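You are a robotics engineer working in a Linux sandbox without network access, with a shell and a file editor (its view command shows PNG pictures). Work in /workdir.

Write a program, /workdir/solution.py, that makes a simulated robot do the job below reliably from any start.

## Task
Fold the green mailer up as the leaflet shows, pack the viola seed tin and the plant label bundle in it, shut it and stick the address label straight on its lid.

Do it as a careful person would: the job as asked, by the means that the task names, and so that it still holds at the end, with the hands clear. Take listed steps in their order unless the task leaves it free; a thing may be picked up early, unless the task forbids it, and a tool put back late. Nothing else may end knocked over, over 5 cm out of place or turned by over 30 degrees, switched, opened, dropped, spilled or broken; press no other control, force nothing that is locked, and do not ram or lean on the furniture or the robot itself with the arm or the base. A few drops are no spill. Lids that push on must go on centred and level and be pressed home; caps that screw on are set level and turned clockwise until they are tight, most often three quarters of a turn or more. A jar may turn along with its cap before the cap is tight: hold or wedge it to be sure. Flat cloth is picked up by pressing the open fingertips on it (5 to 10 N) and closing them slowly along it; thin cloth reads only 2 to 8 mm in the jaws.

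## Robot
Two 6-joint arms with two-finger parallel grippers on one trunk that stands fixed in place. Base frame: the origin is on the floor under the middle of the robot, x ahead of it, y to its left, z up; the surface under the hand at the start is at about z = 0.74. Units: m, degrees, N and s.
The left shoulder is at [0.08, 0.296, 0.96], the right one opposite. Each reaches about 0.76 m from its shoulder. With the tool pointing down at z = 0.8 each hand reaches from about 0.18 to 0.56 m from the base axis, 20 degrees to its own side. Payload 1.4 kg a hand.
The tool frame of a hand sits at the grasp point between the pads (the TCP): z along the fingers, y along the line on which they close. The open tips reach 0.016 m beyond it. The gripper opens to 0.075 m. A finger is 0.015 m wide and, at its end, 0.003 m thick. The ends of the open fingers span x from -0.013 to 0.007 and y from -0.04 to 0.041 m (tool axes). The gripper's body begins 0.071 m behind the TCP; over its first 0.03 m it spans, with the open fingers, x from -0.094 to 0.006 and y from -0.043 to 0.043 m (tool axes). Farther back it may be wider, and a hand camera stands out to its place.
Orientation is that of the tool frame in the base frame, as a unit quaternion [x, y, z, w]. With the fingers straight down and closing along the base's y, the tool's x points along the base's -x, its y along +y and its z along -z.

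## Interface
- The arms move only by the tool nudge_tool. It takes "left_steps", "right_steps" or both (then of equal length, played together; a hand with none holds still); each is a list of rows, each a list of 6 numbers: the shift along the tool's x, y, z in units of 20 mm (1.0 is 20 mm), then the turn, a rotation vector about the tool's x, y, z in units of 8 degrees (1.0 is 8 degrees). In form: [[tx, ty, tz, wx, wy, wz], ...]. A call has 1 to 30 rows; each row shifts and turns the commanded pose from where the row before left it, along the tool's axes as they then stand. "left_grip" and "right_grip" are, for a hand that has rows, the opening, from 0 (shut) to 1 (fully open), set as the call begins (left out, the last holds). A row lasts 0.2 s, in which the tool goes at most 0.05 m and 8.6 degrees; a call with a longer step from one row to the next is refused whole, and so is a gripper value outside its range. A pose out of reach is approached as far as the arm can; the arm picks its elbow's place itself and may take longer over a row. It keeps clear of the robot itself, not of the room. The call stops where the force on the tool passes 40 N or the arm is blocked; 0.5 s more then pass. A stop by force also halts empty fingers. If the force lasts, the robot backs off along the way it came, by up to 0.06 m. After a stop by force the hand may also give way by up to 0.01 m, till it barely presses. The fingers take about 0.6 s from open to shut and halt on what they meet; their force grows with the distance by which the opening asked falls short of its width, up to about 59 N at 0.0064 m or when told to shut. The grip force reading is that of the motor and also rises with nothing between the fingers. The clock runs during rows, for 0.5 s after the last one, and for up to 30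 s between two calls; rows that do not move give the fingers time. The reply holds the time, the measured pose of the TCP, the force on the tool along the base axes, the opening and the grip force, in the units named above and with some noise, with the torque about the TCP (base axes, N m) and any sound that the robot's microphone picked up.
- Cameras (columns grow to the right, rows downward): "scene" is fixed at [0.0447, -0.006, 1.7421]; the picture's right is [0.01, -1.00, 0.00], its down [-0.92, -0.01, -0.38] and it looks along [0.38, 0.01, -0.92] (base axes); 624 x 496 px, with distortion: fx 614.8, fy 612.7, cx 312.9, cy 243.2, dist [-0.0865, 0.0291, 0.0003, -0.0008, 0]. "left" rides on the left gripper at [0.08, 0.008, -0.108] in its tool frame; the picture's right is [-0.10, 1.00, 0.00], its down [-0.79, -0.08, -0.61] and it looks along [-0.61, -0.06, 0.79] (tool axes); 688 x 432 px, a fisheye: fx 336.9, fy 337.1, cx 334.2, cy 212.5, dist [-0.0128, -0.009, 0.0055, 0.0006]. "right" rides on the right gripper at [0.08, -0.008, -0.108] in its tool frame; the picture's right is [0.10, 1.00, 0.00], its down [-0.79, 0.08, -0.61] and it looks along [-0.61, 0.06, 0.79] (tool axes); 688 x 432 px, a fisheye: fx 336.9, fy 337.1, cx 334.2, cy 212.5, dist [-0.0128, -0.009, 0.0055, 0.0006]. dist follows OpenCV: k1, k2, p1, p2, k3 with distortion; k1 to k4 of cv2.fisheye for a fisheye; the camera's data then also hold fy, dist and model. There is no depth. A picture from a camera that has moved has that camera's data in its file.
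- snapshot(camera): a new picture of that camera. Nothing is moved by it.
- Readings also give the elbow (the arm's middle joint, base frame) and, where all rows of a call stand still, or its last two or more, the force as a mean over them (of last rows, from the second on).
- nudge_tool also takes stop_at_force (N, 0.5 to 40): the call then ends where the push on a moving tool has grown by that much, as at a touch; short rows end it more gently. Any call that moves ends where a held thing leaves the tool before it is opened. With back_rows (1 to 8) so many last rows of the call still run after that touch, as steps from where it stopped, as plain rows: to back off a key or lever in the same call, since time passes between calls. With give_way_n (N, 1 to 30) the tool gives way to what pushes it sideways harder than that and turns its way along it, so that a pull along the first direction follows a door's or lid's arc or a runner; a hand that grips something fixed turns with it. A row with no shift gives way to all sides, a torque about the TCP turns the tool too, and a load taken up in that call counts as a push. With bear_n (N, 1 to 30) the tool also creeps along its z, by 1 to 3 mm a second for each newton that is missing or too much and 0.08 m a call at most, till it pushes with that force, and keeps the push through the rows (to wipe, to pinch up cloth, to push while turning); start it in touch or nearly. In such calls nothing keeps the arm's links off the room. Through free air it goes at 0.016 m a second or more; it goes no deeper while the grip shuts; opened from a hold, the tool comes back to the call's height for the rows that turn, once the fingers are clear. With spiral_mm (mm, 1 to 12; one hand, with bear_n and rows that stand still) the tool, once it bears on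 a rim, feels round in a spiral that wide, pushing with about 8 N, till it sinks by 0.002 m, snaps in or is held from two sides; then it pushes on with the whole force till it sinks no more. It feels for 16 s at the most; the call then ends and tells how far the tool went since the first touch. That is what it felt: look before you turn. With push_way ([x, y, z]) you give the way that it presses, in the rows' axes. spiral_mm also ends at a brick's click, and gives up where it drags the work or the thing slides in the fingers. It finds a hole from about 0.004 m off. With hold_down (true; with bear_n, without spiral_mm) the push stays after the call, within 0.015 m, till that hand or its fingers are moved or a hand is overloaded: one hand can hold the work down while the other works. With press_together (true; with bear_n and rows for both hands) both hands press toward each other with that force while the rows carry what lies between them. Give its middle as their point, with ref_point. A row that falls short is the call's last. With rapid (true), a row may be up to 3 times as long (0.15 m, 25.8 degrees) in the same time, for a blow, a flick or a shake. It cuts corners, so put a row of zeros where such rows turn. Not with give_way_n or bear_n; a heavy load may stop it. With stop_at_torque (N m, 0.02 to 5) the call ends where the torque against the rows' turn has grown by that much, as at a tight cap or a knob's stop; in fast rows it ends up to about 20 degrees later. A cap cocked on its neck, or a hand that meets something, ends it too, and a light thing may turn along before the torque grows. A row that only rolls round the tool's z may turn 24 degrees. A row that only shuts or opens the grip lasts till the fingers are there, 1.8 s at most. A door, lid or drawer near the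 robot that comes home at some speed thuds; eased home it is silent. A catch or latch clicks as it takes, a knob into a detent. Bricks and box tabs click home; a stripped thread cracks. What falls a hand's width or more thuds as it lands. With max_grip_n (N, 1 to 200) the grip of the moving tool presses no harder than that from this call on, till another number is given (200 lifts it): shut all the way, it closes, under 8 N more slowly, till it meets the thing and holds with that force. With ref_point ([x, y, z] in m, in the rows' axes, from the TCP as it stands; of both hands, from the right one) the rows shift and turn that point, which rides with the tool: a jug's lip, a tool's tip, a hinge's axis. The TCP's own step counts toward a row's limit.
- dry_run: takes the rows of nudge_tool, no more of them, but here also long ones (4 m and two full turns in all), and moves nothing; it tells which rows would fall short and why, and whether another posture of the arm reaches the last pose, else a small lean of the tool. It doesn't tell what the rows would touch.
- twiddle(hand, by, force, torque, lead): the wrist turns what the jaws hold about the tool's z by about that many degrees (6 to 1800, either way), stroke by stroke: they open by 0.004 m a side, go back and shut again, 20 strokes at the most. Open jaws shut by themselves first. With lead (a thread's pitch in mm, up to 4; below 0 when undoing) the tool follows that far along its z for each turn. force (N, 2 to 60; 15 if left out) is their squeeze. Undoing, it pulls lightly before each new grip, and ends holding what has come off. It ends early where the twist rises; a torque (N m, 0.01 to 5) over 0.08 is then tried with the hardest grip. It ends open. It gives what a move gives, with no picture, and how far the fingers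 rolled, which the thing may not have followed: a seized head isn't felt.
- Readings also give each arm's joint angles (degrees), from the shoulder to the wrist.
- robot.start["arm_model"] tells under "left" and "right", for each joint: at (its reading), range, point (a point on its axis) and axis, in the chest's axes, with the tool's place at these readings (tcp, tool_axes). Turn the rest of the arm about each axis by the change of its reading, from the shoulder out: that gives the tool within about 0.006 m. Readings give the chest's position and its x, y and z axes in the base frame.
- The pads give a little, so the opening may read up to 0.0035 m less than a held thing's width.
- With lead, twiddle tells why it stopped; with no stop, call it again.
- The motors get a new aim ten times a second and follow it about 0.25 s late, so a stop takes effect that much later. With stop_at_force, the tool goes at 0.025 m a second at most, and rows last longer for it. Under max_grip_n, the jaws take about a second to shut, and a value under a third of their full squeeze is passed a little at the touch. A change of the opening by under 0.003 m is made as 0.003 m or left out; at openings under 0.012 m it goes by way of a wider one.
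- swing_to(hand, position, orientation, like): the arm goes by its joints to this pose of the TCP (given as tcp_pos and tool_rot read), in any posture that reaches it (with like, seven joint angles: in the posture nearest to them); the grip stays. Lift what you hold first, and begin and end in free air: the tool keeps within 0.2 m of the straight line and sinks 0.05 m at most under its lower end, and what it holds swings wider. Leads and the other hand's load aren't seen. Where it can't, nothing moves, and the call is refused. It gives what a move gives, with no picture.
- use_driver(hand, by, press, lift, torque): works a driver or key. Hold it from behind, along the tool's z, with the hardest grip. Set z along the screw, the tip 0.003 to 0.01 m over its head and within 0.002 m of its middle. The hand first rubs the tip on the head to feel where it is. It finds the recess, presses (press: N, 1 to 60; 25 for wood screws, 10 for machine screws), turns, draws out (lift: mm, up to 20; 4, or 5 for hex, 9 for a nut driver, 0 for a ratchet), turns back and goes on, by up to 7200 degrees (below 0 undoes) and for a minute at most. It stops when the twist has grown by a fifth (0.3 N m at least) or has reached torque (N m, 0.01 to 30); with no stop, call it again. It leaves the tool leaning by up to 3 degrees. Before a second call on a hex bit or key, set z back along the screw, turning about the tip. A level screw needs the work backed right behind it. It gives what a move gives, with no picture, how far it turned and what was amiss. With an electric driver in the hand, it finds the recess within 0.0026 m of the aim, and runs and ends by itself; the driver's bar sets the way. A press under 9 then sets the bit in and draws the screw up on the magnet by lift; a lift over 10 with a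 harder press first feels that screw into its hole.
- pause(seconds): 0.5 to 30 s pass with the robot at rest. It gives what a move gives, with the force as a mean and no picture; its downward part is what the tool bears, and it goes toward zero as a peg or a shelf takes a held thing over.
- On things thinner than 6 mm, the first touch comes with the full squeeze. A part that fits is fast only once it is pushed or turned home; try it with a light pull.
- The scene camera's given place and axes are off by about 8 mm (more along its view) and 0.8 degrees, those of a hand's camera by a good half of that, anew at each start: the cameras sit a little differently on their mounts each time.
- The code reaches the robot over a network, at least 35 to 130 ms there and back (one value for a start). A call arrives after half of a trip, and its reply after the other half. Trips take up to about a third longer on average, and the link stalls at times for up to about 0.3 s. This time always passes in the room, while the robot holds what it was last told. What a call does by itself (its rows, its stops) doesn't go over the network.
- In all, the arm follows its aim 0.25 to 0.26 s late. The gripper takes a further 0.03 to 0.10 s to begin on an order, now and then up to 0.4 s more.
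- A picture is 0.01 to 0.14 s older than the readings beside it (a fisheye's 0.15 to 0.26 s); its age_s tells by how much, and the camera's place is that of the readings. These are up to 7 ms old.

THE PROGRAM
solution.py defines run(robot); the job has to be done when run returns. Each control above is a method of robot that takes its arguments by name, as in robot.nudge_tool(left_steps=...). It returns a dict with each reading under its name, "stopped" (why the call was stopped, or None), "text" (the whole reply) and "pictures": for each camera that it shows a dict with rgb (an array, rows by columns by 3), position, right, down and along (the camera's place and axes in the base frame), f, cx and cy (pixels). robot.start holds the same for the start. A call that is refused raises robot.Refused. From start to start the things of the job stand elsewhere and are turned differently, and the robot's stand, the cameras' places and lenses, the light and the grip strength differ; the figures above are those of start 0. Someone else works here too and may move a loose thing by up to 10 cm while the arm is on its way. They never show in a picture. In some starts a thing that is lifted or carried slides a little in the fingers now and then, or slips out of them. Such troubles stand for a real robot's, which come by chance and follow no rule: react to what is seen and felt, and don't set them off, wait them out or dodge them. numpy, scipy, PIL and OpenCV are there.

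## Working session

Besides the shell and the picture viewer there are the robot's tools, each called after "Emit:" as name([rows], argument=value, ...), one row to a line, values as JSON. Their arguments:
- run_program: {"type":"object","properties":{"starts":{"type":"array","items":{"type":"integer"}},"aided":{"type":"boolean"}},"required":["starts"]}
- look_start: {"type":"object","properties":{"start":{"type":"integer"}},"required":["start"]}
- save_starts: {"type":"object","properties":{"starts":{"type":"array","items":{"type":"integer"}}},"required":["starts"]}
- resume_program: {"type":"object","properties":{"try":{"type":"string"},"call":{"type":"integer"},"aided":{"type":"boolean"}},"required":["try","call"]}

Start 0 reads:
clock: 0.0
left_tcp_pos: [0.361, 0.2386, 0.956]
left_tool_rot: [0.002, 1.0, 0.0, 0.003]
left_force: [-0.6, 0.3, -0.6]
left_wrist_torque: [0.02, 0.0, -0.03]
left_finger_gap: 0.075
left_grip_force: 0.1
left_joint angles: [10.1, 17.0, 0.0, 90.3, 72.3, 90.1, 10.0]
left_elbow: [0.156, 0.2828, 1.2121]
right_tcp_pos: [0.2747, -0.0224, 0.9568]
right_tool_rot: [-0.002, 1.0, 0.004, 0.008]
right_force: [0.5, -0.2, -0.2]
right_wrist_torque: [-0.01, -0.01, -0.01]
right_finger_gap: 0.075
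right_grip_force: 0.0
right_joint angles: [47.2, 23.1, 0.0, 81.9, 74.0, 90.3, 47.0]
right_elbow: [0.1441, -0.2091, 1.2029]
chest position: [0.0001, -0.0002, 0.9602]
chest axes: [[1.0, -0.0004, 0.0], [0.0004, 1.0, 0.0], [0.0, 0.0, 1.0]]
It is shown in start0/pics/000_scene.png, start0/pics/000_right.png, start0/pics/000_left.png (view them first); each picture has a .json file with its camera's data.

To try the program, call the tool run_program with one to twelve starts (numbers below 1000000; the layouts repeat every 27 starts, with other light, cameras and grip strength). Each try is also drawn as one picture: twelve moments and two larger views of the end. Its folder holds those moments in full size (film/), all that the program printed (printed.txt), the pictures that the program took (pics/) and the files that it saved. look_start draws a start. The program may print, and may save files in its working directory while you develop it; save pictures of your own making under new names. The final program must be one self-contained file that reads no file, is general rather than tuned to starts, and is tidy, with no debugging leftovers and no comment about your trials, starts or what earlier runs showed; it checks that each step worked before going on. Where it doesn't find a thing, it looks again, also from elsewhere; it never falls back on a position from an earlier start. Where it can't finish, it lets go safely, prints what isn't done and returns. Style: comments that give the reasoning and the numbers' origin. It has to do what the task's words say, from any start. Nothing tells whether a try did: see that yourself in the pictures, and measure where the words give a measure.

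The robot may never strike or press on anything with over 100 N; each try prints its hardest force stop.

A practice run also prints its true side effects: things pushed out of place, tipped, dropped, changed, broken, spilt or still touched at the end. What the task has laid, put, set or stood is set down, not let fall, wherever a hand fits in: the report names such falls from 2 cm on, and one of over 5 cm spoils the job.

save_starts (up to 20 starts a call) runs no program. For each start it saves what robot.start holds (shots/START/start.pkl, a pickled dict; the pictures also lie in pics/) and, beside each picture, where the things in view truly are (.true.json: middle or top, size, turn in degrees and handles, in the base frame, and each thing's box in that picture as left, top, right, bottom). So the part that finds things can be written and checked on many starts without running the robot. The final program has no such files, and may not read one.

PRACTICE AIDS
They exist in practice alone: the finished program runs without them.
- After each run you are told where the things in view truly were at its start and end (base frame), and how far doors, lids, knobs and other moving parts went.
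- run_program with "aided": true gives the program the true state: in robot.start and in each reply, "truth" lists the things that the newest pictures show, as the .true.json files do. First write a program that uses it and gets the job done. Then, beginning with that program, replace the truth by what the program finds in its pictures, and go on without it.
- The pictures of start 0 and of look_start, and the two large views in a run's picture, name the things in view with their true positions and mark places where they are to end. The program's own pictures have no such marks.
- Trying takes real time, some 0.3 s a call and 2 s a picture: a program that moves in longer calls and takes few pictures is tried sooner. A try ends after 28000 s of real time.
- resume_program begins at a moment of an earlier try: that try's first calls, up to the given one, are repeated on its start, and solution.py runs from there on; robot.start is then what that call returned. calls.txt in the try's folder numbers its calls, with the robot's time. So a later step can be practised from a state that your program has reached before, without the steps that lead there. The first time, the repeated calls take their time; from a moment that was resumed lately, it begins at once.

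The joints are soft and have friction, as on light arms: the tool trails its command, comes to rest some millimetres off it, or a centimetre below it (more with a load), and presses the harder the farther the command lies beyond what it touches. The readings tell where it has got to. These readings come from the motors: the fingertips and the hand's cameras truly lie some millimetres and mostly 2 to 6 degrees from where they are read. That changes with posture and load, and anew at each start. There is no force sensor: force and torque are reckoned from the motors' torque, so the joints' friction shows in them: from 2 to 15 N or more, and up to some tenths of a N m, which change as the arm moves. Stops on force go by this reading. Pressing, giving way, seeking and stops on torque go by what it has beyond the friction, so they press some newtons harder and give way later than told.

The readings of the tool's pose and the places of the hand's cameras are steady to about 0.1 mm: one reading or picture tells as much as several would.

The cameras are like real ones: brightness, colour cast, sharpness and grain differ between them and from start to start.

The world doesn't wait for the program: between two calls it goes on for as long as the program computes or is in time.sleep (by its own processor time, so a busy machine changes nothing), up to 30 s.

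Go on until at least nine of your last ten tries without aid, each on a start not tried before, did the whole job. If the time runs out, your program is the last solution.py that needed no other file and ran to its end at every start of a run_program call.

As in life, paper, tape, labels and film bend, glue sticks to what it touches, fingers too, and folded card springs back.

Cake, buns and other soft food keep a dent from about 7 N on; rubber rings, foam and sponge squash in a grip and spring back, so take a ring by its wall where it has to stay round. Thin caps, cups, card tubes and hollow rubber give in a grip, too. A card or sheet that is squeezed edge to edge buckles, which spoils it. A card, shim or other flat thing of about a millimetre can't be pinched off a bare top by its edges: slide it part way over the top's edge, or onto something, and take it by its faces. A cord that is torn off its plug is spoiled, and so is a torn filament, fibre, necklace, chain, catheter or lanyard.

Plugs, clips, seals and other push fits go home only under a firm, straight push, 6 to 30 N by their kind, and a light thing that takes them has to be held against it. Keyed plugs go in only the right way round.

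```bash
cd /workdir; ls -laR . | head -50; cat start0/pics/*.json; nproc; free -g; python3 -V; python3 -c "import cv2, scipy, numpy; print(cv2.__version__, scipy.__version__, numpy.__version__)"
```

```text
.:
total 16
drwxr-xr-x  4 agent agent 4096 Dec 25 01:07 .
drwxr-xr-x 22 root  root  4096 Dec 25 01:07 ..
drwxr-xr-x  2 agent agent 4096 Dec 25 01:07 pics
drwxr-xr-x  3 agent agent 4096 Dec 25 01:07 start0

./pics:
total 8
drwxr-xr-x 2 agent agent 4096 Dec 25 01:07 .
drwxr-xr-x 4 agent agent 4096 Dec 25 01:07 ..

./start0:
total 12
drwxr-xr-x 3 agent agent 4096 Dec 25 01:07 .
drwxr-xr-x 4 agent agent 4096 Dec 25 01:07 ..
drwxr-xr-x 2 agent agent 4096 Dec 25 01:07 pics

./start0/pics:
total 1360
drwxr-xr-x 2 agent agent   4096 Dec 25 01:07 .
drwxr-xr-x 3 agent agent   4096 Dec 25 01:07 ..
-rw-r--r-- 1 agent agent    275 Jan  1  1970 000_left.json
-rw-r--r-- 1 agent agent 406994 Jan  1  1970 000_left.png
-rw-r--r-- 1 agent agent    272 Jan  1  1970 000_right.json
-rw-r--r-- 1 agent agent 459051 Jan  1  1970 000_right.png
-rw-r--r-- 1 agent agent    277 Jan  1  1970 000_scene.json
-rw-r--r-- 1 agent agent 499255 Jan  1  1970 000_scene.png
{"position": [0.2809, 0.2468, 1.0636], "right": [0.1009, 0.9949, 0.0022], "down": [0.7837, -0.0809, 0.6159], "along": [0.6129, -0.0605, -0.7878], "f": 336.9, "cx": 334.2, "cy": 212.5, "fy": 337.1, "dist": [-0.0128, -0.009, 0.0055, 0.0006], "model": "fisheye", "age_s": 0.216}{"position": [0.1929, -0.0315, 1.0636], "right": [-0.0998, 0.995, 0.008], "down": [0.7775, 0.073, 0.6246], "along": [0.6209, 0.0686, -0.7809], "f": 336.9, "cx": 334.2, "cy": 212.5, "fy": 337.1, "dist": [-0.0128, -0.009, 0.0055, 0.0006], "model": "fisheye", "age_s": 0.174}{"position": [0.0447, -0.006, 1.7421], "right": [0.0148, -0.9999, 0.0], "down": [-0.9243, -0.0137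, -0.3814], "along": [0.3813, 0.0056, -0.9244], "f": 614.8, "cx": 312.9, "cy": 243.2, "fy": 612.7, "dist": [-0.0865, 0.0291, 0.0003, -0.0008, 0], "model": "radial", "age_s": 0.083}2
               total        used        free      shared  buff/cache   available
Mem:               3           0           3           0           0           3
Swap:              0           0           0
Python 3.13.15
4.12.0 1.16.1 2.3.5
```

View /workdir/start0/pics/000_scene.png

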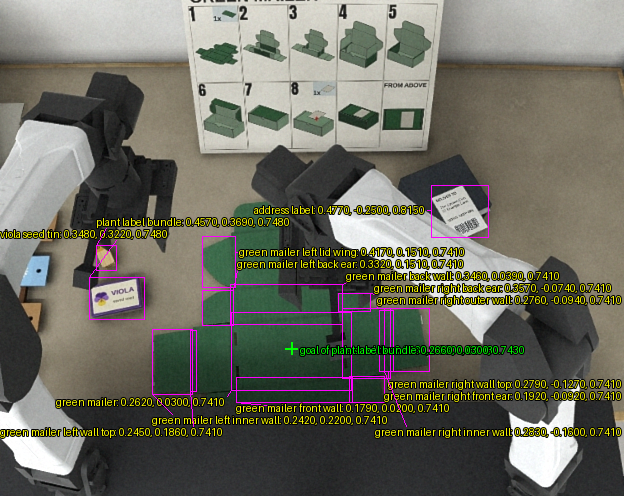

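View /workdir/start0/pics/000_right.png

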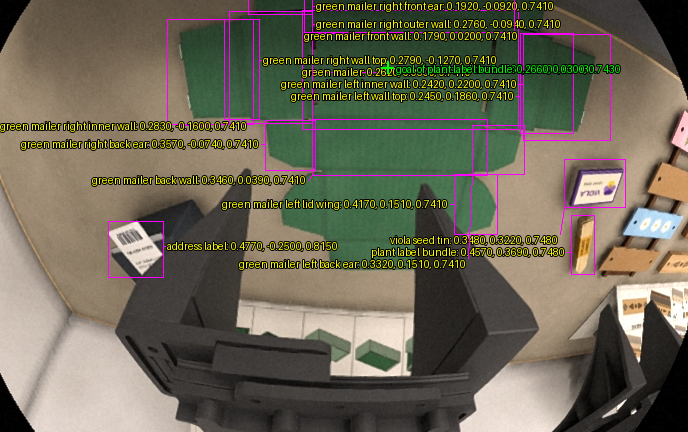

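View /workdir/start0/pics/000_left.png

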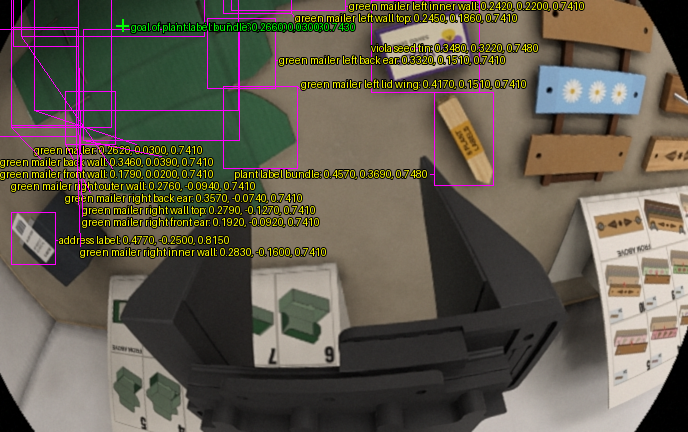

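Emit:
save_starts(starts=[0,1,2,3,4,5,6,7,8,9,10,11,12,13,14,15,16,17,18,19])

```text
shots/0: start.pkl, pics/000_scene.true.json, pics/000_right.true.json, pics/000_left.true.json
shots/1: start.pkl, pics/000_scene.true.json, pics/000_right.true.json, pics/000_left.true.json
shots/2: start.pkl, pics/000_scene.true.json, pics/000_right.true.json, pics/000_left.true.json
shots/3: start.pkl, pics/000_scene.true.json, pics/000_right.true.json, pics/000_left.true.json
shots/4: start.pkl, pics/000_scene.true.json, pics/000_right.true.json, pics/000_left.true.json
shots/5: start.pkl, pics/000_scene.true.json, pics/000_right.true.json, pics/000_left.true.json
shots/6: start.pkl, pics/000_scene.true.json, pics/000_right.true.json, pics/000_left.true.json
shots/7: start.pkl, pics/000_scene.true.json, pics/000_right.true.json, pics/000_left.true.json
shots/8: start.pkl, pics/000_scene.true.json, pics/000_right.true.json, pics/000_left.true.json
shots/9: start.pkl, pics/000_scene.true.json, pics/000_right.true.json, pics/000_left.true.json
shots/10: start.pkl, pics/000_scene.true.json, pics/000_right.true.json, pics/000_left.true.json
shots/11: start.pkl, pics/000_scene.true.json, pics/000_right.true.json, pics/000_left.true.json
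shots/12: start.pkl, pics/000_scene.true.json, pics/000_right.true.json, pics/000_left.true.json
shots/13: start.pkl, pics/000_scene.true.json, pics/000_right.true.json, pics/000_left.true.json
shots/14: start.pkl, pics/000_scene.true.json, pics/000_right.true.json, pics/000_left.true.json
shots/15: start.pkl, pics/000_scene.true.json, pics/000_right.true.json, pics/000_left.true.json
shots/16: start.pkl, pics/000_scene.true.json, pics/000_right.true.json, pics/000_left.true.json
shots/17: start.pkl, pics/000_scene.true.json, pics/000_right.true.json, pics/000_left.true.json
shots/18: start.pkl, pics/000_scene.true.json, pics/000_right.true.json, pics/000_left.true.json
shots/19: start.pkl, pics/000_scene.true.json, pics/000_right.true.json, pics/000_left.true.json
```

Emit:
save_starts(starts=[20,21,22,23,24,25,26])

```text
shots/20: start.pkl, pics/000_scene.true.json, pics/000_right.true.json, pics/000_left.true.json
shots/21: start.pkl, pics/000_scene.true.json, pics/000_right.true.json, pics/000_left.true.json
shots/22: start.pkl, pics/000_scene.true.json, pics/000_right.true.json, pics/000_left.true.json
shots/23: start.pkl, pics/000_scene.true.json, pics/000_right.true.json, pics/000_left.true.json
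shots/24: start.pkl, pics/000_scene.true.json, pics/000_right.true.json, pics/000_left.true.json
shots/25: start.pkl, pics/000_scene.true.json, pics/000_right.true.json, pics/000_left.true.json
shots/26: start.pkl, pics/000_scene.true.json, pics/000_right.true.json, pics/000_left.true.json
```

```bash
cd /workdir; ls -R shots/0; python3 - <<'E'
import pickle, json, numpy as np
s=pickle.load(open('shots/0/start.pkl','rb'))
for k,v in s.items():
    if k=='pictures':
        for c,p in v.items(): print(c,{a:(b if a!='rgb' else b.shape) for a,b in p.items()})
    else: print(k,repr(v)[:1800])
seen={}
for c in ['scene','right','left']:
    t=json.load(open(f'shots/0/pics/000_{c}.true.json'))
    print(type(t), t.keys() if isinstance(t,dict) else '')
    for o in (t if isinstance(t,list) else t.get('things',[])):
        if o['name'] not in seen:
            seen[o['name']]=1; print(o)
E
```

```text
shots/0:
pics
start.pkl

shots/0/pics:
000_left.json
000_left.png
000_left.true.json
000_right.json
000_right.png
000_right.true.json
000_scene.json
000_scene.png
000_scene.true.json
stopped None
text 'clock: 0.0\nleft_tcp_pos: [0.361, 0.2386, 0.956]\nleft_tool_rot: [0.002, 1.0, 0.0, 0.003]\nleft_force: [-0.6, 0.3, -0.6]\nleft_wrist_torque: [0.02, 0.0, -0.03]\nleft_finger_gap: 0.075\nleft_grip_force: 0.1\nleft_joint angles: [10.1, 17.0, 0.0, 90.3, 72.3, 90.1, 10.0]\nleft_elbow: [0.156, 0.2828, 1.2121]\nright_tcp_pos: [0.2747, -0.0224, 0.9568]\nright_tool_rot: [-0.002, 1.0, 0.004, 0.008]\nright_force: [0.5, -0.2, -0.2]\nright_wrist_torque: [-0.01, -0.01, -0.01]\nright_finger_gap: 0.075\nright_grip_force: 0.0\nright_joint angles: [47.2, 23.1, 0.0, 81.9, 74.0, 90.3, 47.0]\nright_elbow: [0.1441, -0.2091, 1.2029]\nchest position: [0.0001, -0.0002, 0.9602]\nchest axes: [[1.0, -0.0004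, 0.0], [0.0004, 1.0, 0.0], [0.0, 0.0, 1.0]]'
clock 0.0
left_tcp_pos [0.361, 0.2386, 0.956]
left_tool_rot [0.002, 1.0, 0.0, 0.003]
left_force [-0.6, 0.3, -0.6]
left_wrist_torque [0.02, 0.0, -0.03]
left_finger_gap 0.075
left_grip_force 0.1
left_joint angles [10.1, 17.0, 0.0, 90.3, 72.3, 90.1, 10.0]
left_elbow [0.156, 0.2828, 1.2121]
right_tcp_pos [0.2747, -0.0224, 0.9568]
right_tool_rot [-0.002, 1.0, 0.004, 0.008]
right_force [0.5, -0.2, -0.2]
right_wrist_torque [-0.01, -0.01, -0.01]
right_finger_gap 0.075
right_grip_force 0.0
right_joint angles [47.2, 23.1, 0.0, 81.9, 74.0, 90.3, 47.0]
right_elbow [0.1441, -0.2091, 1.2029]
chest position [0.0001, -0.0002, 0.9602]
chest axes [[1.0, -0.0004, 0.0], [0.0004, 1.0, 0.0], [0.0, 0.0, 1.0]]
scene {'position': array([ 0.0447, -0.006 ,  1.7421]), 'right': array([ 0.0148, -0.9999,  0.    ]), 'down': array([-0.9243, -0.0137, -0.3814]), 'along': array([ 0.3813,  0.0056, -0.9244]), 'f': 614.8, 'cx': 312.9, 'cy': 243.2, 'fy': 612.7, 'dist': array([-0.0865,  0.0291,  0.0003, -0.0008,  0.    ]), 'model': 'radial', 'age_s': 0.083, 'rgb': (496, 624, 3)}
right {'position': array([ 0.1929, -0.0315,  1.0636]), 'right': array([-0.0998,  0.995 ,  0.008 ]), 'down': array([0.7775, 0.073 , 0.6246]), 'along': array([ 0.6209,  0.0686, -0.7809]), 'f': 336.9, 'cx': 334.2, 'cy': 212.5, 'fy': 337.1, 'dist': array([-0.0128, -0.009 ,  0.0055,  0.0006]), 'model': 'fisheye', 'age_s': 0.174, 'rgb': (432, 688, 3)}
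left {'position': array([0.2809, 0.2468, 1.0636]), 'right': array([0.1009, 0.9949, 0.0022]), 'down': array([ 0.7837, -0.0809,  0.6159]), 'along': array([ 0.6129, -0.0605, -0.7878]), 'f': 336.9, 'cx': 334.2, 'cy': 212.5, 'fy': 337.1, 'dist': array([-0.0128, -0.009 ,  0.0055,  0.0006]), 'model': 'fisheye', 'age_s': 0.216, 'rgb': (432, 688, 3)}
arm_model {'left': {'at': [10.11, 17.0, 0.0, 90.33, 72.35, 90.08, 9.97], 'range': [[-148.0, 173.0], [-88.0, 118.0], [0.0, 0.0], [2.0, 175.0], [-88.0, 88.0], [2.0, 178.0], [-118.0, 118.0]], 'point': [[0.06, 0.3, -0.0409], [0.0797, 0.2965, 0.0], [0.0797, 0.2965, 0.0], [0.1557, 0.2829, 0.2525], [0.4035, 0.2387, 0.2368], [0.4428, 0.2318, 0.163], [0.4041, 0.2387, 0.1275]], 'axis': [[0.0, 0.0, -1.0], [0.1755, 0.9845, 0.0], [0.0, 0.0, 0.0], [0.1755, 0.9845, 0.0], [0.1755, 0.9845, 0.0], [0.9845, -0.1755, 0.0055], [-0.0057, -0.0004, 1.0]], 'slides': [False, False, False, False, False, False, False], 'tcp': [0.3609, 0.2389, -0.0038], 'tool_axes': [[-1.0, 0.0025, -0.0057], [0.0025, 1.0, 0.0004], [0.0057, 0.0004, -1.0]]}, 'right': {'at': [47.22, 23.06, 0.0, 81.92, 74.05, 90.34, 47.02], 'range': [[-148.0, 173.0], [-88.0, 118.0], [0.0, 0.0], [2.0, 175.0], [-88.0, 88.0], [2.0, 178.0], [-118.0, 118.0]], 'point': [[0.06, -0.3, -0.0409], [0.0736, -0.2853, 0.0], [0.0736, -0.2853, 0.0], [0.1438, -0.2094, 0.2429], [0.3151, -0.0243, 0.2375], [0.3428, 0.0056, 0.1642], [0.3165, -0.0231, 0.1283]], 'axis': [[0.0, 0.0, 1.0], [-0.734, 0.6792, 0.0], [0.0, 0.0, 0.0], [-0.734, 0.6792, 0.0], [-0.734, 0.6792, 0.0], [-0.6791, -0.7339, -0.017], [0.0159, 0.0084, -0.9998]], 'slides': [False, False, False, False, False, False, False], 'tcp': [0.2746, -0.0222, -0.0034], 'tool_axes': [[-0.9999, -0.0034, -0.016], [-0.0035, 1.0, 0.0083], [0.0159, 0.0084, -0.9998]]}}
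<class 'dict'> dict_keys(['time_s', 'things'])
{'name': 'green mailer', 'centre': [0.262, 0.03, 0.741], 'size': [0.186, 0.107, 0.003], 'yaw': -84.0, 'tilt': 0, 'foot_top_z': [0.74, 0.743], 'box': [231, 312, 351, 390]}
{'name': 'viola seed tin', 'centre': [0.348, 0.322, 0.748], 'size': [0.085, 0.055, 0.017], 'yaw': -77.0, 'tilt': 0, 'foot_top_z': [0.74, 0.757], 'box': [89, 277, 144, 319]}
{'name': 'green mailer inside', 'top': [0.266, 0.03, 0.743], 'size': [0.142, 0.08], 'yaw': -84.0}
{'name': 'plant label bundle', 'centre': [0.457, 0.369, 0.748], 'size': [0.12, 0.022, 0.016], 'yaw': -151.0, 'tilt': 0, 'foot_top_z': [0.74, 0.756], 'box': [96, 245, 116, 270]}
{'name': 'address label', 'centre': [0.477, -0.25, 0.815], 'size': [0.06, 0.085, 0.0], 'yaw': -65.0, 'tilt': 0, 'foot_top_z': [0.814, 0.816], 'box': [431, 185, 488, 237]}
{'name': 'green mailer right outer wall', 'centre': [0.276, -0.094, 0.741], 'moves': 'turns', 'axis': [-0.99, -0.11, 0.0], 'pivot': [0.272, -0.063, 0.741], 'now': -0.0, 'shut_open': [90.0, 0.0], 'box': [342, 308, 390, 378]}
{'name': 'green mailer right back ear', 'centre': [0.357, -0.074, 0.741], 'handles': [[0.355, -0.093, 0.741]], 'moves': 'turns', 'axis': [-0.99, -0.11, 0.0], 'pivot': [0.356, -0.051, 0.741], 'now': 0.0, 'shut_open': [90.0, 0.0], 'box': [338, 293, 370, 311]}
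{'name': 'green mailer back wall', 'centre': [0.346, 0.039, 0.741], 'moves': 'turns', 'axis': [0.11, -0.99, 0.0], 'pivot': [0.315, 0.035, 0.741], 'now': -0.0, 'shut_open': [90.0, 0.0], 'box': [230, 284, 342, 324]}
{'name': 'green mailer right wall top', 'centre': [0.279, -0.127, 0.741], 'moves': 'turns', 'axis': [-0.99, -0.11, 0.0], 'pivot': [0.279, -0.124, 0.741], 'now': 0.0, 'shut_open': [90.0, 0.0], 'box': [379, 310, 393, 371]}
{'name': 'green mailer left back ear', 'centre': [0.332, 0.151, 0.741], 'handles': [[0.326, 0.169, 0.741]], 'moves': 'turns', 'axis': [0.99, 0.11, 0.0], 'pivot': [0.337, 0.128, 0.741], 'now': 0.0, 'shut_open': [90.0, 0.0], 'box': [202, 290, 233, 325]}
{'name': 'green mailer right front ear', 'centre': [0.192, -0.092, 0.741], 'handles': [[0.198, -0.11, 0.741]], 'moves': 'turns', 'axis': [-0.99, -0.11, 0.0], 'pivot': [0.188, -0.069, 0.741], 'now': -0.0, 'shut_open': [90.0, 0.0], 'box': [349, 376, 384, 402]}
{'name': 'green mailer front wall', 'centre': [0.179, 0.02, 0.741], 'moves': 'turns', 'axis': [-0.11, 0.99, 0.0], 'pivot': [0.209, 0.024, 0.741], 'now': 0.0, 'shut_open': [90.0, 0.0], 'box': [236, 377, 352, 402]}
{'name': 'green mailer left lid wing', 'centre': [0.417, 0.151, 0.741], 'handles': [[0.425, 0.174, 0.741]], 'moves': 'turns', 'axis': [0.99, 0.11, 0.0], 'pivot': [0.417, 0.129, 0.741], 'now': 0.0, 'shut_open': [90.0, 0.0], 'box': [202, 236, 235, 287]}
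{'name': 'green mailer left inner wall', 'centre': [0.242, 0.22, 0.741], 'handles': [[0.239, 0.242, 0.741]], 'moves': 'turns', 'axis': [0.99, 0.11, 0.0], 'pivot': [0.245, 0.19, 0.741], 'now': 0.0, 'shut_open': [90.0, 0.0], 'box': [152, 329, 192, 394]}
{'name': 'green mailer right inner wall', 'centre': [0.283, -0.16, 0.741], 'handles': [[0.285, -0.183, 0.741]], 'moves': 'turns', 'axis': [-0.99, -0.11, 0.0], 'pivot': [0.28, -0.131, 0.741], 'now': 0.0, 'shut_open': [90.0, 0.0], 'box': [384, 308, 429, 371]}
{'name': 'green mailer left wall top', 'centre': [0.245, 0.186, 0.741], 'moves': 'turns', 'axis': [0.99, 0.11, 0.0], 'pivot': [0.246, 0.183, 0.741], 'now': 0.0, 'shut_open': [90.0, 0.0], 'box': [190, 330, 196, 391]}
<class 'dict'> dict_keys(['time_s', 'things'])
<class 'dict'> dict_keys(['time_s', 'things'])
```

```bash
cd /workdir; mkdir -p v; python3 - <<'E'
import pickle, json, numpy as np, cv2
from PIL import Image
for i in range(27):
    seen={}
    for c in ['scene','right','left']:
        t=json.load(open(f'shots/{i}/pics/000_{c}.true.json'))
        for o in t['things']:
            seen.setdefault(o['name'],o)
    def f(n):
        o=seen.get(n)
        return f"{o['centre']} {o['size']} {o['yaw']}" if o else None
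    print(i,'M',f('green mailer'),'T',f('viola seed tin'),'B',f('plant label bundle'),'L',f('address label'))
    if i==0: al=set()
    al|=set(seen)
print(al)
ims=[]
for i in range(12):
    ims.append(pickle.load(open(f'shots/{i}/start.pkl','rb'))['scene']['rgb'] if 'scene' in pickle.load(open(f'shots/{i}/start.pkl','rb')) else None)
rows=[np.hstack([cv2.resize(x,(480,382),interpolation=cv2.INTER_AREA) for x in ims[r*4:r*4+4]]) for r in range(3)]
Image.fromarray(np.vstack(rows)).save('v/a.png')
E
```

```text
0 M [0.262, 0.03, 0.741] [0.186, 0.107, 0.003] -84.0 T [0.348, 0.322, 0.748] [0.085, 0.055, 0.017] -77.0 B [0.457, 0.369, 0.748] [0.12, 0.022, 0.016] -151.0 L [0.477, -0.25, 0.815] [0.06, 0.085, 0.0] -65.0
1 M [0.343, -0.104, 0.741] [0.186, 0.107, 0.003] -105.0 T [0.35, 0.261, 0.748] [0.085, 0.055, 0.017] -95.0 B [0.423, 0.219, 0.748] [0.12, 0.022, 0.016] -75.0 L [0.309, -0.447, 0.815] [0.06, 0.085, 0.0] -121.0
2 M [0.365, -0.032, 0.741] [0.186, 0.107, 0.003] -77.0 T [0.429, 0.368, 0.748] [0.085, 0.055, 0.017] -160.0 B [0.458, 0.235, 0.748] [0.12, 0.022, 0.016] 170.0 L [0.461, -0.362, 0.815] [0.06, 0.085, 0.0] -71.0
3 M [0.267, 0.081, 0.741] [0.186, 0.107, 0.003] -82.0 T [0.291, 0.385, 0.748] [0.085, 0.055, 0.017] -10.0 B [0.489, 0.293, 0.748] [0.12, 0.022, 0.016] 153.0 L [0.411, -0.241, 0.815] [0.06, 0.085, 0.0] -102.0
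4 M [0.444, -0.137, 0.741] [0.186, 0.107, 0.003] -96.0 T [0.356, 0.216, 0.748] [0.085, 0.055, 0.017] -117.0 B [0.564, 0.184, 0.748] [0.12, 0.022, 0.016] 107.0 L [0.381, -0.437, 0.815] [0.06, 0.085, 0.0] -118.0
5 M [0.411, 0.044, 0.741] [0.186, 0.107, 0.003] -111.0 T [0.37, 0.423, 0.748] [0.085, 0.055, 0.017] -71.0 B [0.398, 0.319, 0.748] [0.12, 0.022, 0.016] -26.0 L [0.598, -0.278, 0.815] [0.06, 0.085, 0.0] -110.0
6 M [0.394, 0.012, 0.741] [0.186, 0.107, 0.003] -99.0 T [0.43, 0.302, 0.748] [0.085, 0.055, 0.017] 36.0 B [0.597, 0.277, 0.748] [0.12, 0.022, 0.016] -156.0 L [0.619, -0.221, 0.815] [0.06, 0.085, 0.0] -94.0
7 M [0.319, 0.037, 0.741] [0.186, 0.107, 0.003] -98.0 T [0.314, 0.444, 0.748] [0.085, 0.055, 0.017] -5.0 B [0.495, 0.25, 0.748] [0.12, 0.022, 0.016] 23.0 L [0.369, -0.28, 0.815] [0.06, 0.085, 0.0] -91.0
8 M [0.291, 0.1, 0.741] [0.186, 0.107, 0.003] -114.0 T [0.523, 0.278, 0.748] [0.085, 0.055, 0.017] 9.0 B [0.279, 0.403, 0.748] [0.12, 0.022, 0.016] 143.0 L [0.393, -0.292, 0.815] [0.06, 0.085, 0.0] -100.0
9 M [0.314, -0.061, 0.741] [0.186, 0.107, 0.003] -63.0 T [0.262, 0.291, 0.748] [0.085, 0.055, 0.017] 75.0 B [0.44, 0.319, 0.748] [0.12, 0.022, 0.016] -145.0 L [0.47, -0.329, 0.815] [0.06, 0.085, 0.0] -111.0
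10 M [0.406, 0.1, 0.741] [0.186, 0.107, 0.003] -77.0 T [0.427, 0.393, 0.748] [0.085, 0.055, 0.017] 10.0 B [0.592, 0.329, 0.748] [0.12, 0.022, 0.016] -180.0 L [0.574, -0.272, 0.815] [0.06, 0.085, 0.0] -106.0
11 M [0.43, -0.149, 0.741] [0.186, 0.107, 0.003] -75.0 T [0.385, 0.247, 0.748] [0.085, 0.055, 0.017] -30.0 B [0.567, 0.11, 0.748] [0.12, 0.022, 0.016] 60.0 L [0.605, -0.357, 0.815] [0.06, 0.085, 0.0] -64.0
12 M [0.37, 0.127, 0.741] [0.186, 0.107, 0.003] -58.0 T [0.335, 0.412, 0.748] [0.085, 0.055, 0.017] 59.0 B [0.477, 0.458, 0.748] [0.12, 0.022, 0.016] -79.0 L [0.532, -0.207, 0.815] [0.06, 0.085, 0.0] -115.0
13 M [0.351, 0.188, 0.741] [0.186, 0.107, 0.003] -94.0 T [0.361, 0.48, 0.748] [0.085, 0.055, 0.017] 113.0 B [0.606, 0.406, 0.748] [0.12, 0.022, 0.016] -110.0 L [0.612, -0.243, 0.815] [0.06, 0.085, 0.0] -65.0
14 M [0.411, 0.073, 0.741] [0.186, 0.107, 0.003] -65.0 T [0.407, 0.384, 0.748] [0.085, 0.055, 0.017] 114.0 B [0.511, 0.346, 0.748] [0.12, 0.022, 0.016] 97.0 L [0.58, -0.241, 0.815] [0.06, 0.085, 0.0] -118.0
15 M [0.365, 0.149, 0.741] [0.186, 0.107, 0.003] -111.0 T [0.273, 0.47, 0.748] [0.085, 0.055, 0.017] -131.0 B [0.537, 0.429, 0.748] [0.12, 0.022, 0.016] -106.0 L [0.515, -0.128, 0.815] [0.06, 0.085, 0.0] -94.0
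16 M [0.244, 0.044, 0.741] [0.186, 0.107, 0.003] -83.0 T [0.441, 0.274, 0.748] [0.085, 0.055, 0.017] -28.0 B [0.472, 0.398, 0.748] [0.12, 0.022, 0.016] -174.0 L [0.403, -0.346, 0.815] [0.06, 0.085, 0.0] -64.0
17 M [0.328, 0.018, 0.741] [0.186, 0.107, 0.003] -81.0 T [0.374, 0.387, 0.748] [0.085, 0.055, 0.017] 14.0 B [0.445, 0.254, 0.748] [0.12, 0.022, 0.016] 43.0 L [0.491, -0.346, 0.815] [0.06, 0.085, 0.0] -94.0
18 M [0.361, 0.026, 0.741] [0.186, 0.107, 0.003] -80.0 T [0.336, 0.333, 0.748] [0.085, 0.055, 0.017] -84.0 B [0.573, 0.271, 0.748] [0.12, 0.022, 0.016] 88.0 L [0.583, -0.3, 0.815] [0.06, 0.085, 0.0] -84.0
19 M [0.359, 0.004, 0.741] [0.186, 0.107, 0.003] -106.0 T [0.331, 0.298, 0.748] [0.085, 0.055, 0.017] 172.0 B [0.542, 0.203, 0.748] [0.12, 0.022, 0.016] 145.0 L [0.509, -0.252, 0.815] [0.06, 0.085, 0.0] -119.0
20 M [0.354, -0.013, 0.741] [0.186, 0.107, 0.003] -99.0 T [0.385, 0.361, 0.748] [0.085, 0.055, 0.017] -176.0 B [0.57, 0.198, 0.748] [0.12, 0.022, 0.016] 178.0 L [0.306, -0.396, 0.815] [0.06, 0.085, 0.0] -65.0
21 M [0.318, 0.061, 0.741] [0.186, 0.107, 0.003] -60.0 T [0.247, 0.427, 0.748] [0.085, 0.055, 0.017] 122.0 B [0.462, 0.414, 0.748] [0.12, 0.022, 0.016] -141.0 L [0.371, -0.294, 0.815] [0.06, 0.085, 0.0] -103.0
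22 M [0.375, -0.008, 0.741] [0.186, 0.107, 0.003] -78.0 T [0.336, 0.322, 0.748] [0.085, 0.055, 0.017] 127.0 B [0.521, 0.248, 0.748] [0.12, 0.022, 0.016] 28.0 L [0.366, -0.43, 0.815] [0.06, 0.085, 0.0] -113.0
23 M [0.373, -0.06, 0.741] [0.186, 0.107, 0.003] -74.0 T [0.405, 0.265, 0.748] [0.085, 0.055, 0.017] 66.0 B [0.557, 0.219, 0.748] [0.12, 0.022, 0.016] -26.0 L [0.483, -0.332, 0.815] [0.06, 0.085, 0.0] -90.0
24 M [0.386, 0.042, 0.741] [0.186, 0.107, 0.003] -124.0 T [0.335, 0.32, 0.748] [0.085, 0.055, 0.017] -94.0 B [0.439, 0.267, 0.748] [0.12, 0.022, 0.016] 76.0 L [0.519, -0.405, 0.815] [0.06, 0.085, 0.0] -88.0
25 M [0.319, -0.019, 0.741] [0.186, 0.107, 0.003] -69.0 T [0.472, 0.281, 0.748] [0.085, 0.055, 0.017] -87.0 B [0.269, 0.278, 0.748] [0.12, 0.022, 0.016] -33.0 L [0.48, -0.334, 0.815] [0.06, 0.085, 0.0] -57.0
26 M [0.283, 0.176, 0.741] [0.186, 0.107, 0.003] -91.0 T [0.284, 0.469, 0.748] [0.085, 0.055, 0.017] -146.0 B [0.423, 0.414, 0.748] [0.12, 0.022, 0.016] 161.0 L [0.389, -0.252, 0.815] [0.06, 0.085, 0.0] -101.0
{'green mailer inside', 'green mailer right wall top', 'green mailer right lid wing', 'green mailer lid', 'green mailer', 'green mailer left lid wing', 'green mailer front wall', 'green mailer right outer wall', 'label feeder', 'viola seed tin', 'green mailer back wall', 'green mailer right inner wall', 'address label', 'green mailer left front ear', 'green mailer left outer wall', 'green mailer left back ear', 'green mailer left inner wall', 'green mailer left wall top', 'green mailer right back ear', 'green mailer right front ear', 'plant label bundle'}Traceback (most recent call last):
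  File "<stdin>", line 19, in <module>
cv2.error: OpenCV(4.12.0) /io/opencv/modules/imgproc/src/resize.cpp:4208: error: (-215:Assertion failed) !ssize.empty() in function 'resize'
```

View /workdir/v/a.png

```text
The path /workdir/v/a.png does not exist. Please provide a valid path.
```

```bash
cd /workdir; python3 - <<'E'
import pickle, json, numpy as np, cv2
from PIL import Image
s=pickle.load(open('shots/0/start.pkl','rb')); print(s.keys())
ims=[]
for i in range(12):
    s=pickle.load(open(f'shots/{i}/start.pkl','rb'))
    ims.append(s['pictures']['scene']['rgb'])
rows=[np.hstack([cv2.resize(x,(480,382),interpolation=cv2.INTER_AREA) for x in ims[r*4:r*4+4]]) for r in range(3)]
Image.fromarray(np.vstack(rows)).save('v/a.png')
for i in range(27):
    seen={}
    for c in ['scene','right','left']:
        t=json.load(open(f'shots/{i}/pics/000_{c}.true.json'))
        for o in t['things']:
            seen.setdefault(o['name'],o)
    for n in ['label feeder','green mailer lid']:
        if n in seen and i<12: print(i,seen[n])
E
```

```text
dict_keys(['stopped', 'text', 'clock', 'left_tcp_pos', 'left_tool_rot', 'left_force', 'left_wrist_torque', 'left_finger_gap', 'left_grip_force', 'left_joint angles', 'left_elbow', 'right_tcp_pos', 'right_tool_rot', 'right_force', 'right_wrist_torque', 'right_finger_gap', 'right_grip_force', 'right_joint angles', 'right_elbow', 'chest position', 'chest axes', 'pictures', 'arm_model'])
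4 {'name': 'label feeder', 'centre': [0.417, -0.456, 0.777], 'size': [0.12, 0.118, 0.075], 'yaw': -118.0, 'tilt': 0, 'foot_top_z': [0.74, 0.815], 'box': [437, 274, 515, 350]}
8 {'name': 'green mailer lid', 'centre': [0.443, 0.033, 0.741], 'moves': 'turns', 'axis': [-0.4, -0.91, 0.0], 'pivot': [0.395, 0.054, 0.741], 'now': -0.0, 'shut_open': [90.0, 0.0], 'box': [248, 167, 339, 213]}
```

View /workdir/v/a.png

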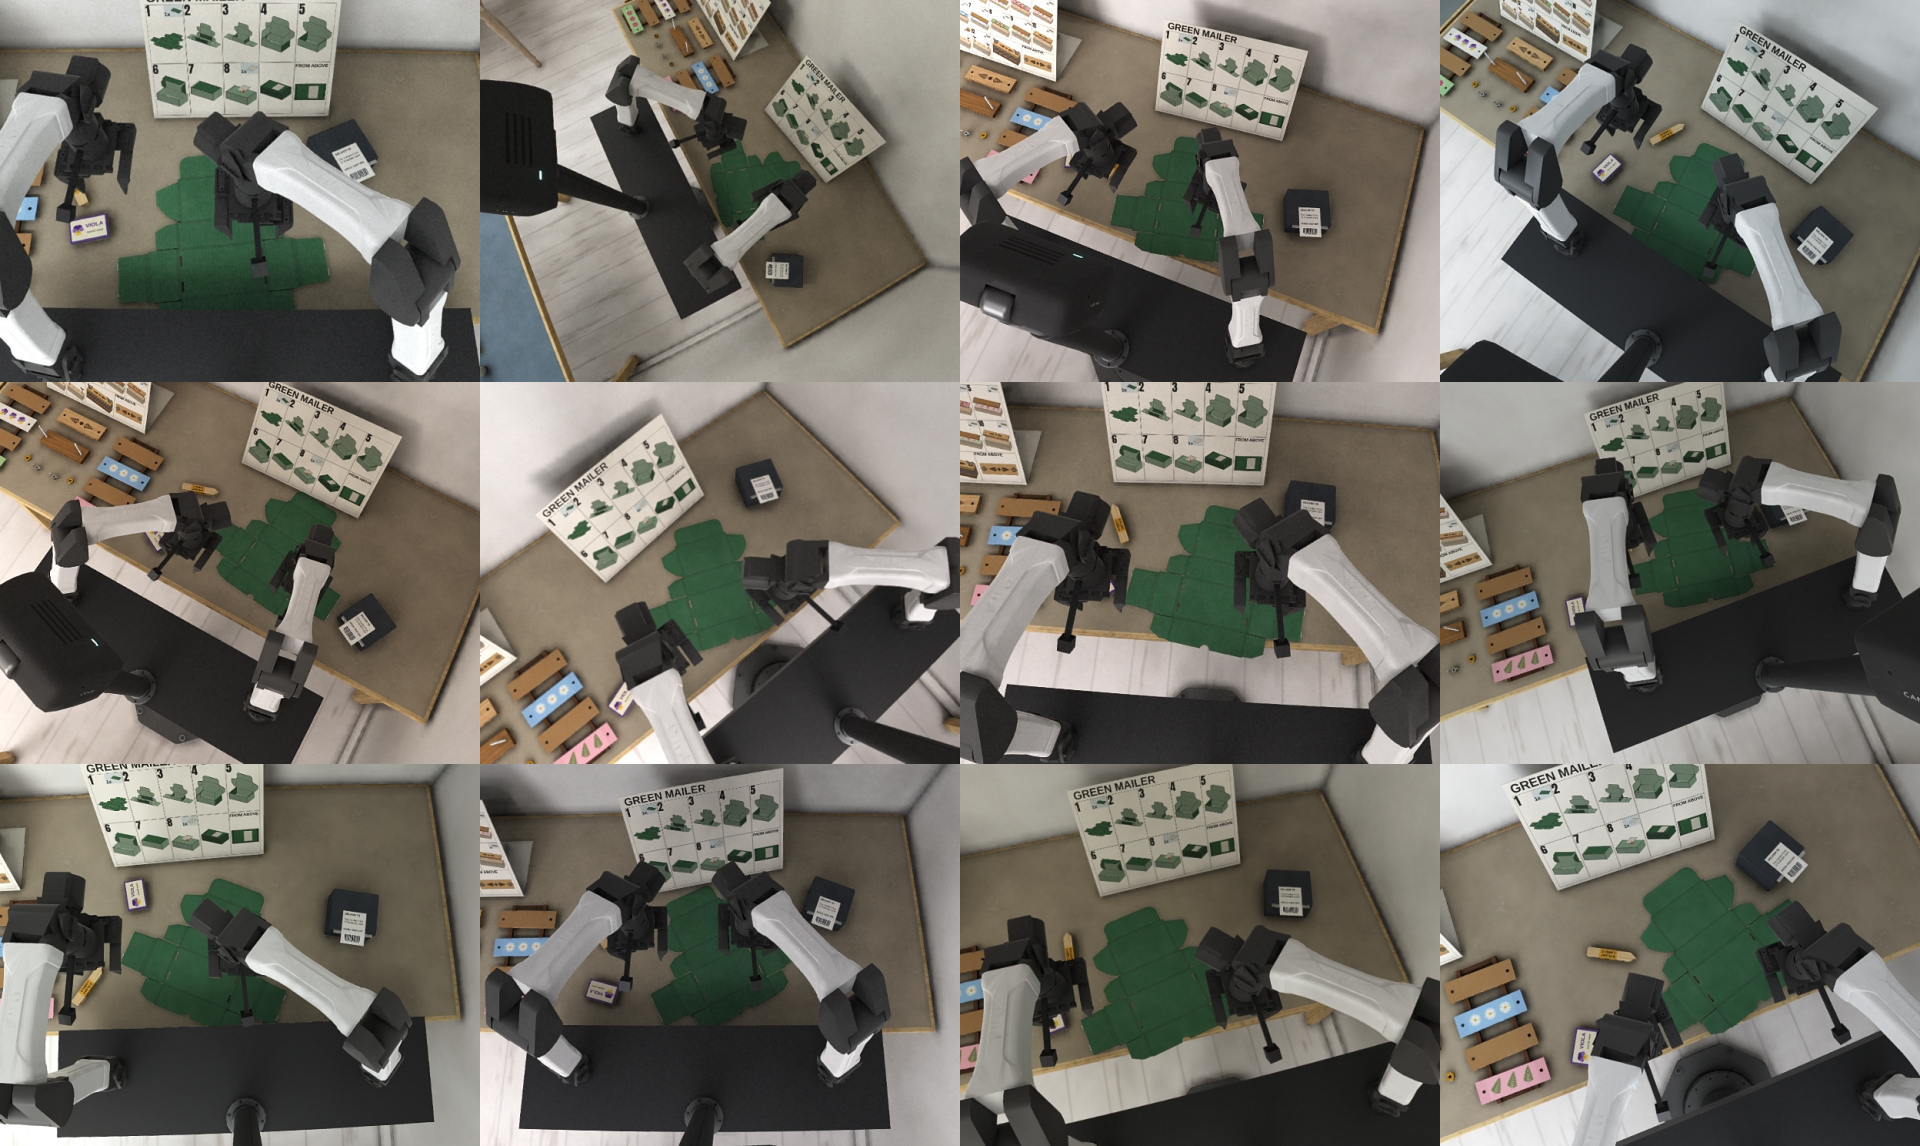

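```bash
cd /workdir; cat > vu.py <<'E'
import pickle, json, numpy as np, cv2
from PIL import Image
def proj(cam,P):
    P=np.atleast_2d(P)-cam['position']
    x=P@cam['right'];y=P@cam['down'];z=P@cam['along']
    d=cam.get('dist',[0]*5)
    if cam.get('model')=='fisheye':
        r=np.hypot(x,y)+1e-12;th=np.arctan2(r,z)
        td=th*(1+d[0]*th**2+d[1]*th**4+d[2]*th**6+d[3]*th**8)
        u,v=x/r*td,y/r*td
    else:
        a,b=x/z,y/z;r2=a*a+b*b;k=1+d[0]*r2+d[1]*r2**2+d[4]*r2**3
        u=a*k+2*d[2]*a*b+d[3]*(r2+2*a*a);v=b*k+d[2]*(r2+2*b*b)+2*d[3]*a*b
    return np.stack([cam['f']*u+cam['cx'],cam.get('fy',cam['f'])*v+cam['cy']],-1)
def load(i): return pickle.load(open(f'/workdir/shots/{i}/start.pkl','rb'))
def truth(i):
    seen={}
    for c in ['scene','right','left']:
        for o in json.load(open(f'/workdir/shots/{i}/pics/000_{c}.true.json'))['things']: seen.setdefault(o['name'],o)
    return seen
E
python3 - <<'E'
from vu import *
for i in range(27):
    s=load(i); c=s['pictures']['scene']; print(i,c['position'],c['along'],c['f'],c['rgb'].shape,c.get('model'),'|',s['pictures']['left']['rgb'].shape,s['pictures']['left']['f'],s['pictures']['left'].get('model'))
a=load(0)['pictures']['scene']['rgb'][0:160,180:440]
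Image.fromarray(cv2.resize(a,None,fx=6,fy=6,interpolation=cv2.INTER_CUBIC)).save('v/a.png')
E
```

```text
0 [ 0.0447 -0.006   1.7421] [ 0.3813  0.0056 -0.9244] 614.8 (496, 624, 3) radial | (432, 688, 3) 336.9 fisheye
1 [ 0.1741 -0.2462  1.8386] [ 0.0774  0.1516 -0.9854] 346.3 (496, 624, 3) radial | (432, 688, 3) 336.9 fisheye
2 [-0.0483 -0.2071  2.0577] [ 0.3668  0.1395 -0.9198] 614.8 (496, 624, 3) radial | (432, 688, 3) 336.9 fisheye
3 [ 0.1283 -0.0128  1.7756] [ 0.2207  0.1457 -0.9644] 460.5 (496, 624, 3) radial | (432, 688, 3) 336.9 fisheye
4 [ 0.0261 -0.2526  2.0916] [ 0.2546  0.1405 -0.9568] 597.4 (496, 624, 3) radial | (432, 688, 3) 336.9 fisheye
5 [0.2618 0.1684 1.7834] [ 0.221  -0.1748 -0.9595] 457.2 (496, 624, 3) radial | (432, 688, 3) 336.9 fisheye
6 [0.1494 0.0291 1.6814] [ 0.3325  0.022  -0.9428] 501.8 (496, 624, 3) radial | (432, 688, 3) 336.9 fisheye
7 [0.0399 0.2234 1.753 ] [ 0.2849 -0.1138 -0.9518] 438.9 (496, 624, 3) radial | (432, 688, 3) 336.9 fisheye
8 [0.1744 0.008  1.7995] [ 0.161  -0.0052 -0.9869] 519.6 (496, 624, 3) radial | (432, 688, 3) 336.9 fisheye
9 [ 0.1018 -0.04    1.771 ] [ 2.503e-01  2.000e-04 -9.682e-01] 488.9 (496, 624, 3) radial | (432, 688, 3) 336.9 fisheye
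10 [0.1225 0.0944 1.7275] [ 0.3633 -0.0891 -0.9274] 519.5 (496, 624, 3) radial | (432, 688, 3) 336.9 fisheye
11 [0.3426 0.0109 1.8038] [ 0.1661 -0.0668 -0.9839] 565.4 (496, 624, 3) radial | (432, 688, 3) 336.9 fisheye
12 [0.0445 0.1108 1.7176] [ 0.3973  0.0015 -0.9177] 527.5 (496, 624, 3) radial | (432, 688, 3) 336.9 fisheye
13 [ 0.1213 -0.0383  1.7662] [ 0.3504  0.075  -0.9336] 532.3 (496, 624, 3) radial | (432, 688, 3) 336.9 fisheye
14 [0.3321 0.0435 1.7868] [ 0.1494  0.0123 -0.9887] 474.7 (496, 624, 3) radial | (432, 688, 3) 336.9 fisheye
15 [ 0.1171 -0.04    1.7533] [ 0.262   0.2902 -0.9204] 449.5 (496, 624, 3) radial | (432, 688, 3) 336.9 fisheye
16 [ 0.0162 -0.107   1.8077] [ 0.3509  0.0793 -0.933 ] 529.0 (496, 624, 3) radial | (432, 688, 3) 336.9 fisheye
17 [ 0.2338 -0.115   1.7734] [ 0.1832  0.0662 -0.9808] 514.2 (496, 624, 3) radial | (432, 688, 3) 336.9 fisheye
18 [ 0.1663 -0.0181  1.7827] [ 0.2645 -0.0069 -0.9644] 511.9 (496, 624, 3) radial | (432, 688, 3) 336.9 fisheye
19 [0.2061 0.0715 1.7431] [ 0.2148 -0.145  -0.9658] 537.7 (496, 624, 3) radial | (432, 688, 3) 336.9 fisheye
20 [ 0.1006 -0.0478  1.8076] [ 0.2517  0.0123 -0.9677] 475.3 (496, 624, 3) radial | (432, 688, 3) 336.9 fisheye
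21 [0.1813 0.1246 1.816 ] [ 0.0972  0.0506 -0.994 ] 365.1 (496, 624, 3) radial | (432, 688, 3) 336.9 fisheye
22 [ 0.2501 -0.1921  1.8354] [ 0.1149  0.0472 -0.9923] 436.1 (496, 624, 3) radial | (432, 688, 3) 336.9 fisheye
23 [-9.0000e-04 -9.7300e-02  2.0401e+00] [ 0.3432  0.0444 -0.9382] 614.8 (496, 624, 3) radial | (432, 688, 3) 336.9 fisheye
24 [ 0.1055 -0.1334  1.8122] [ 0.3611  0.1037 -0.9267] 486.1 (496, 624, 3) radial | (432, 688, 3) 336.9 fisheye
25 [ 0.1397 -0.1885  1.7554] [ 0.1873  0.1921 -0.9633] 452.6 (496, 624, 3) radial | (432, 688, 3) 336.9 fisheye
26 [0.2014 0.0813 1.8344] [ 0.1534  0.0688 -0.9858] 443.3 (496, 624, 3) radial | (432, 688, 3) 336.9 fisheye
```

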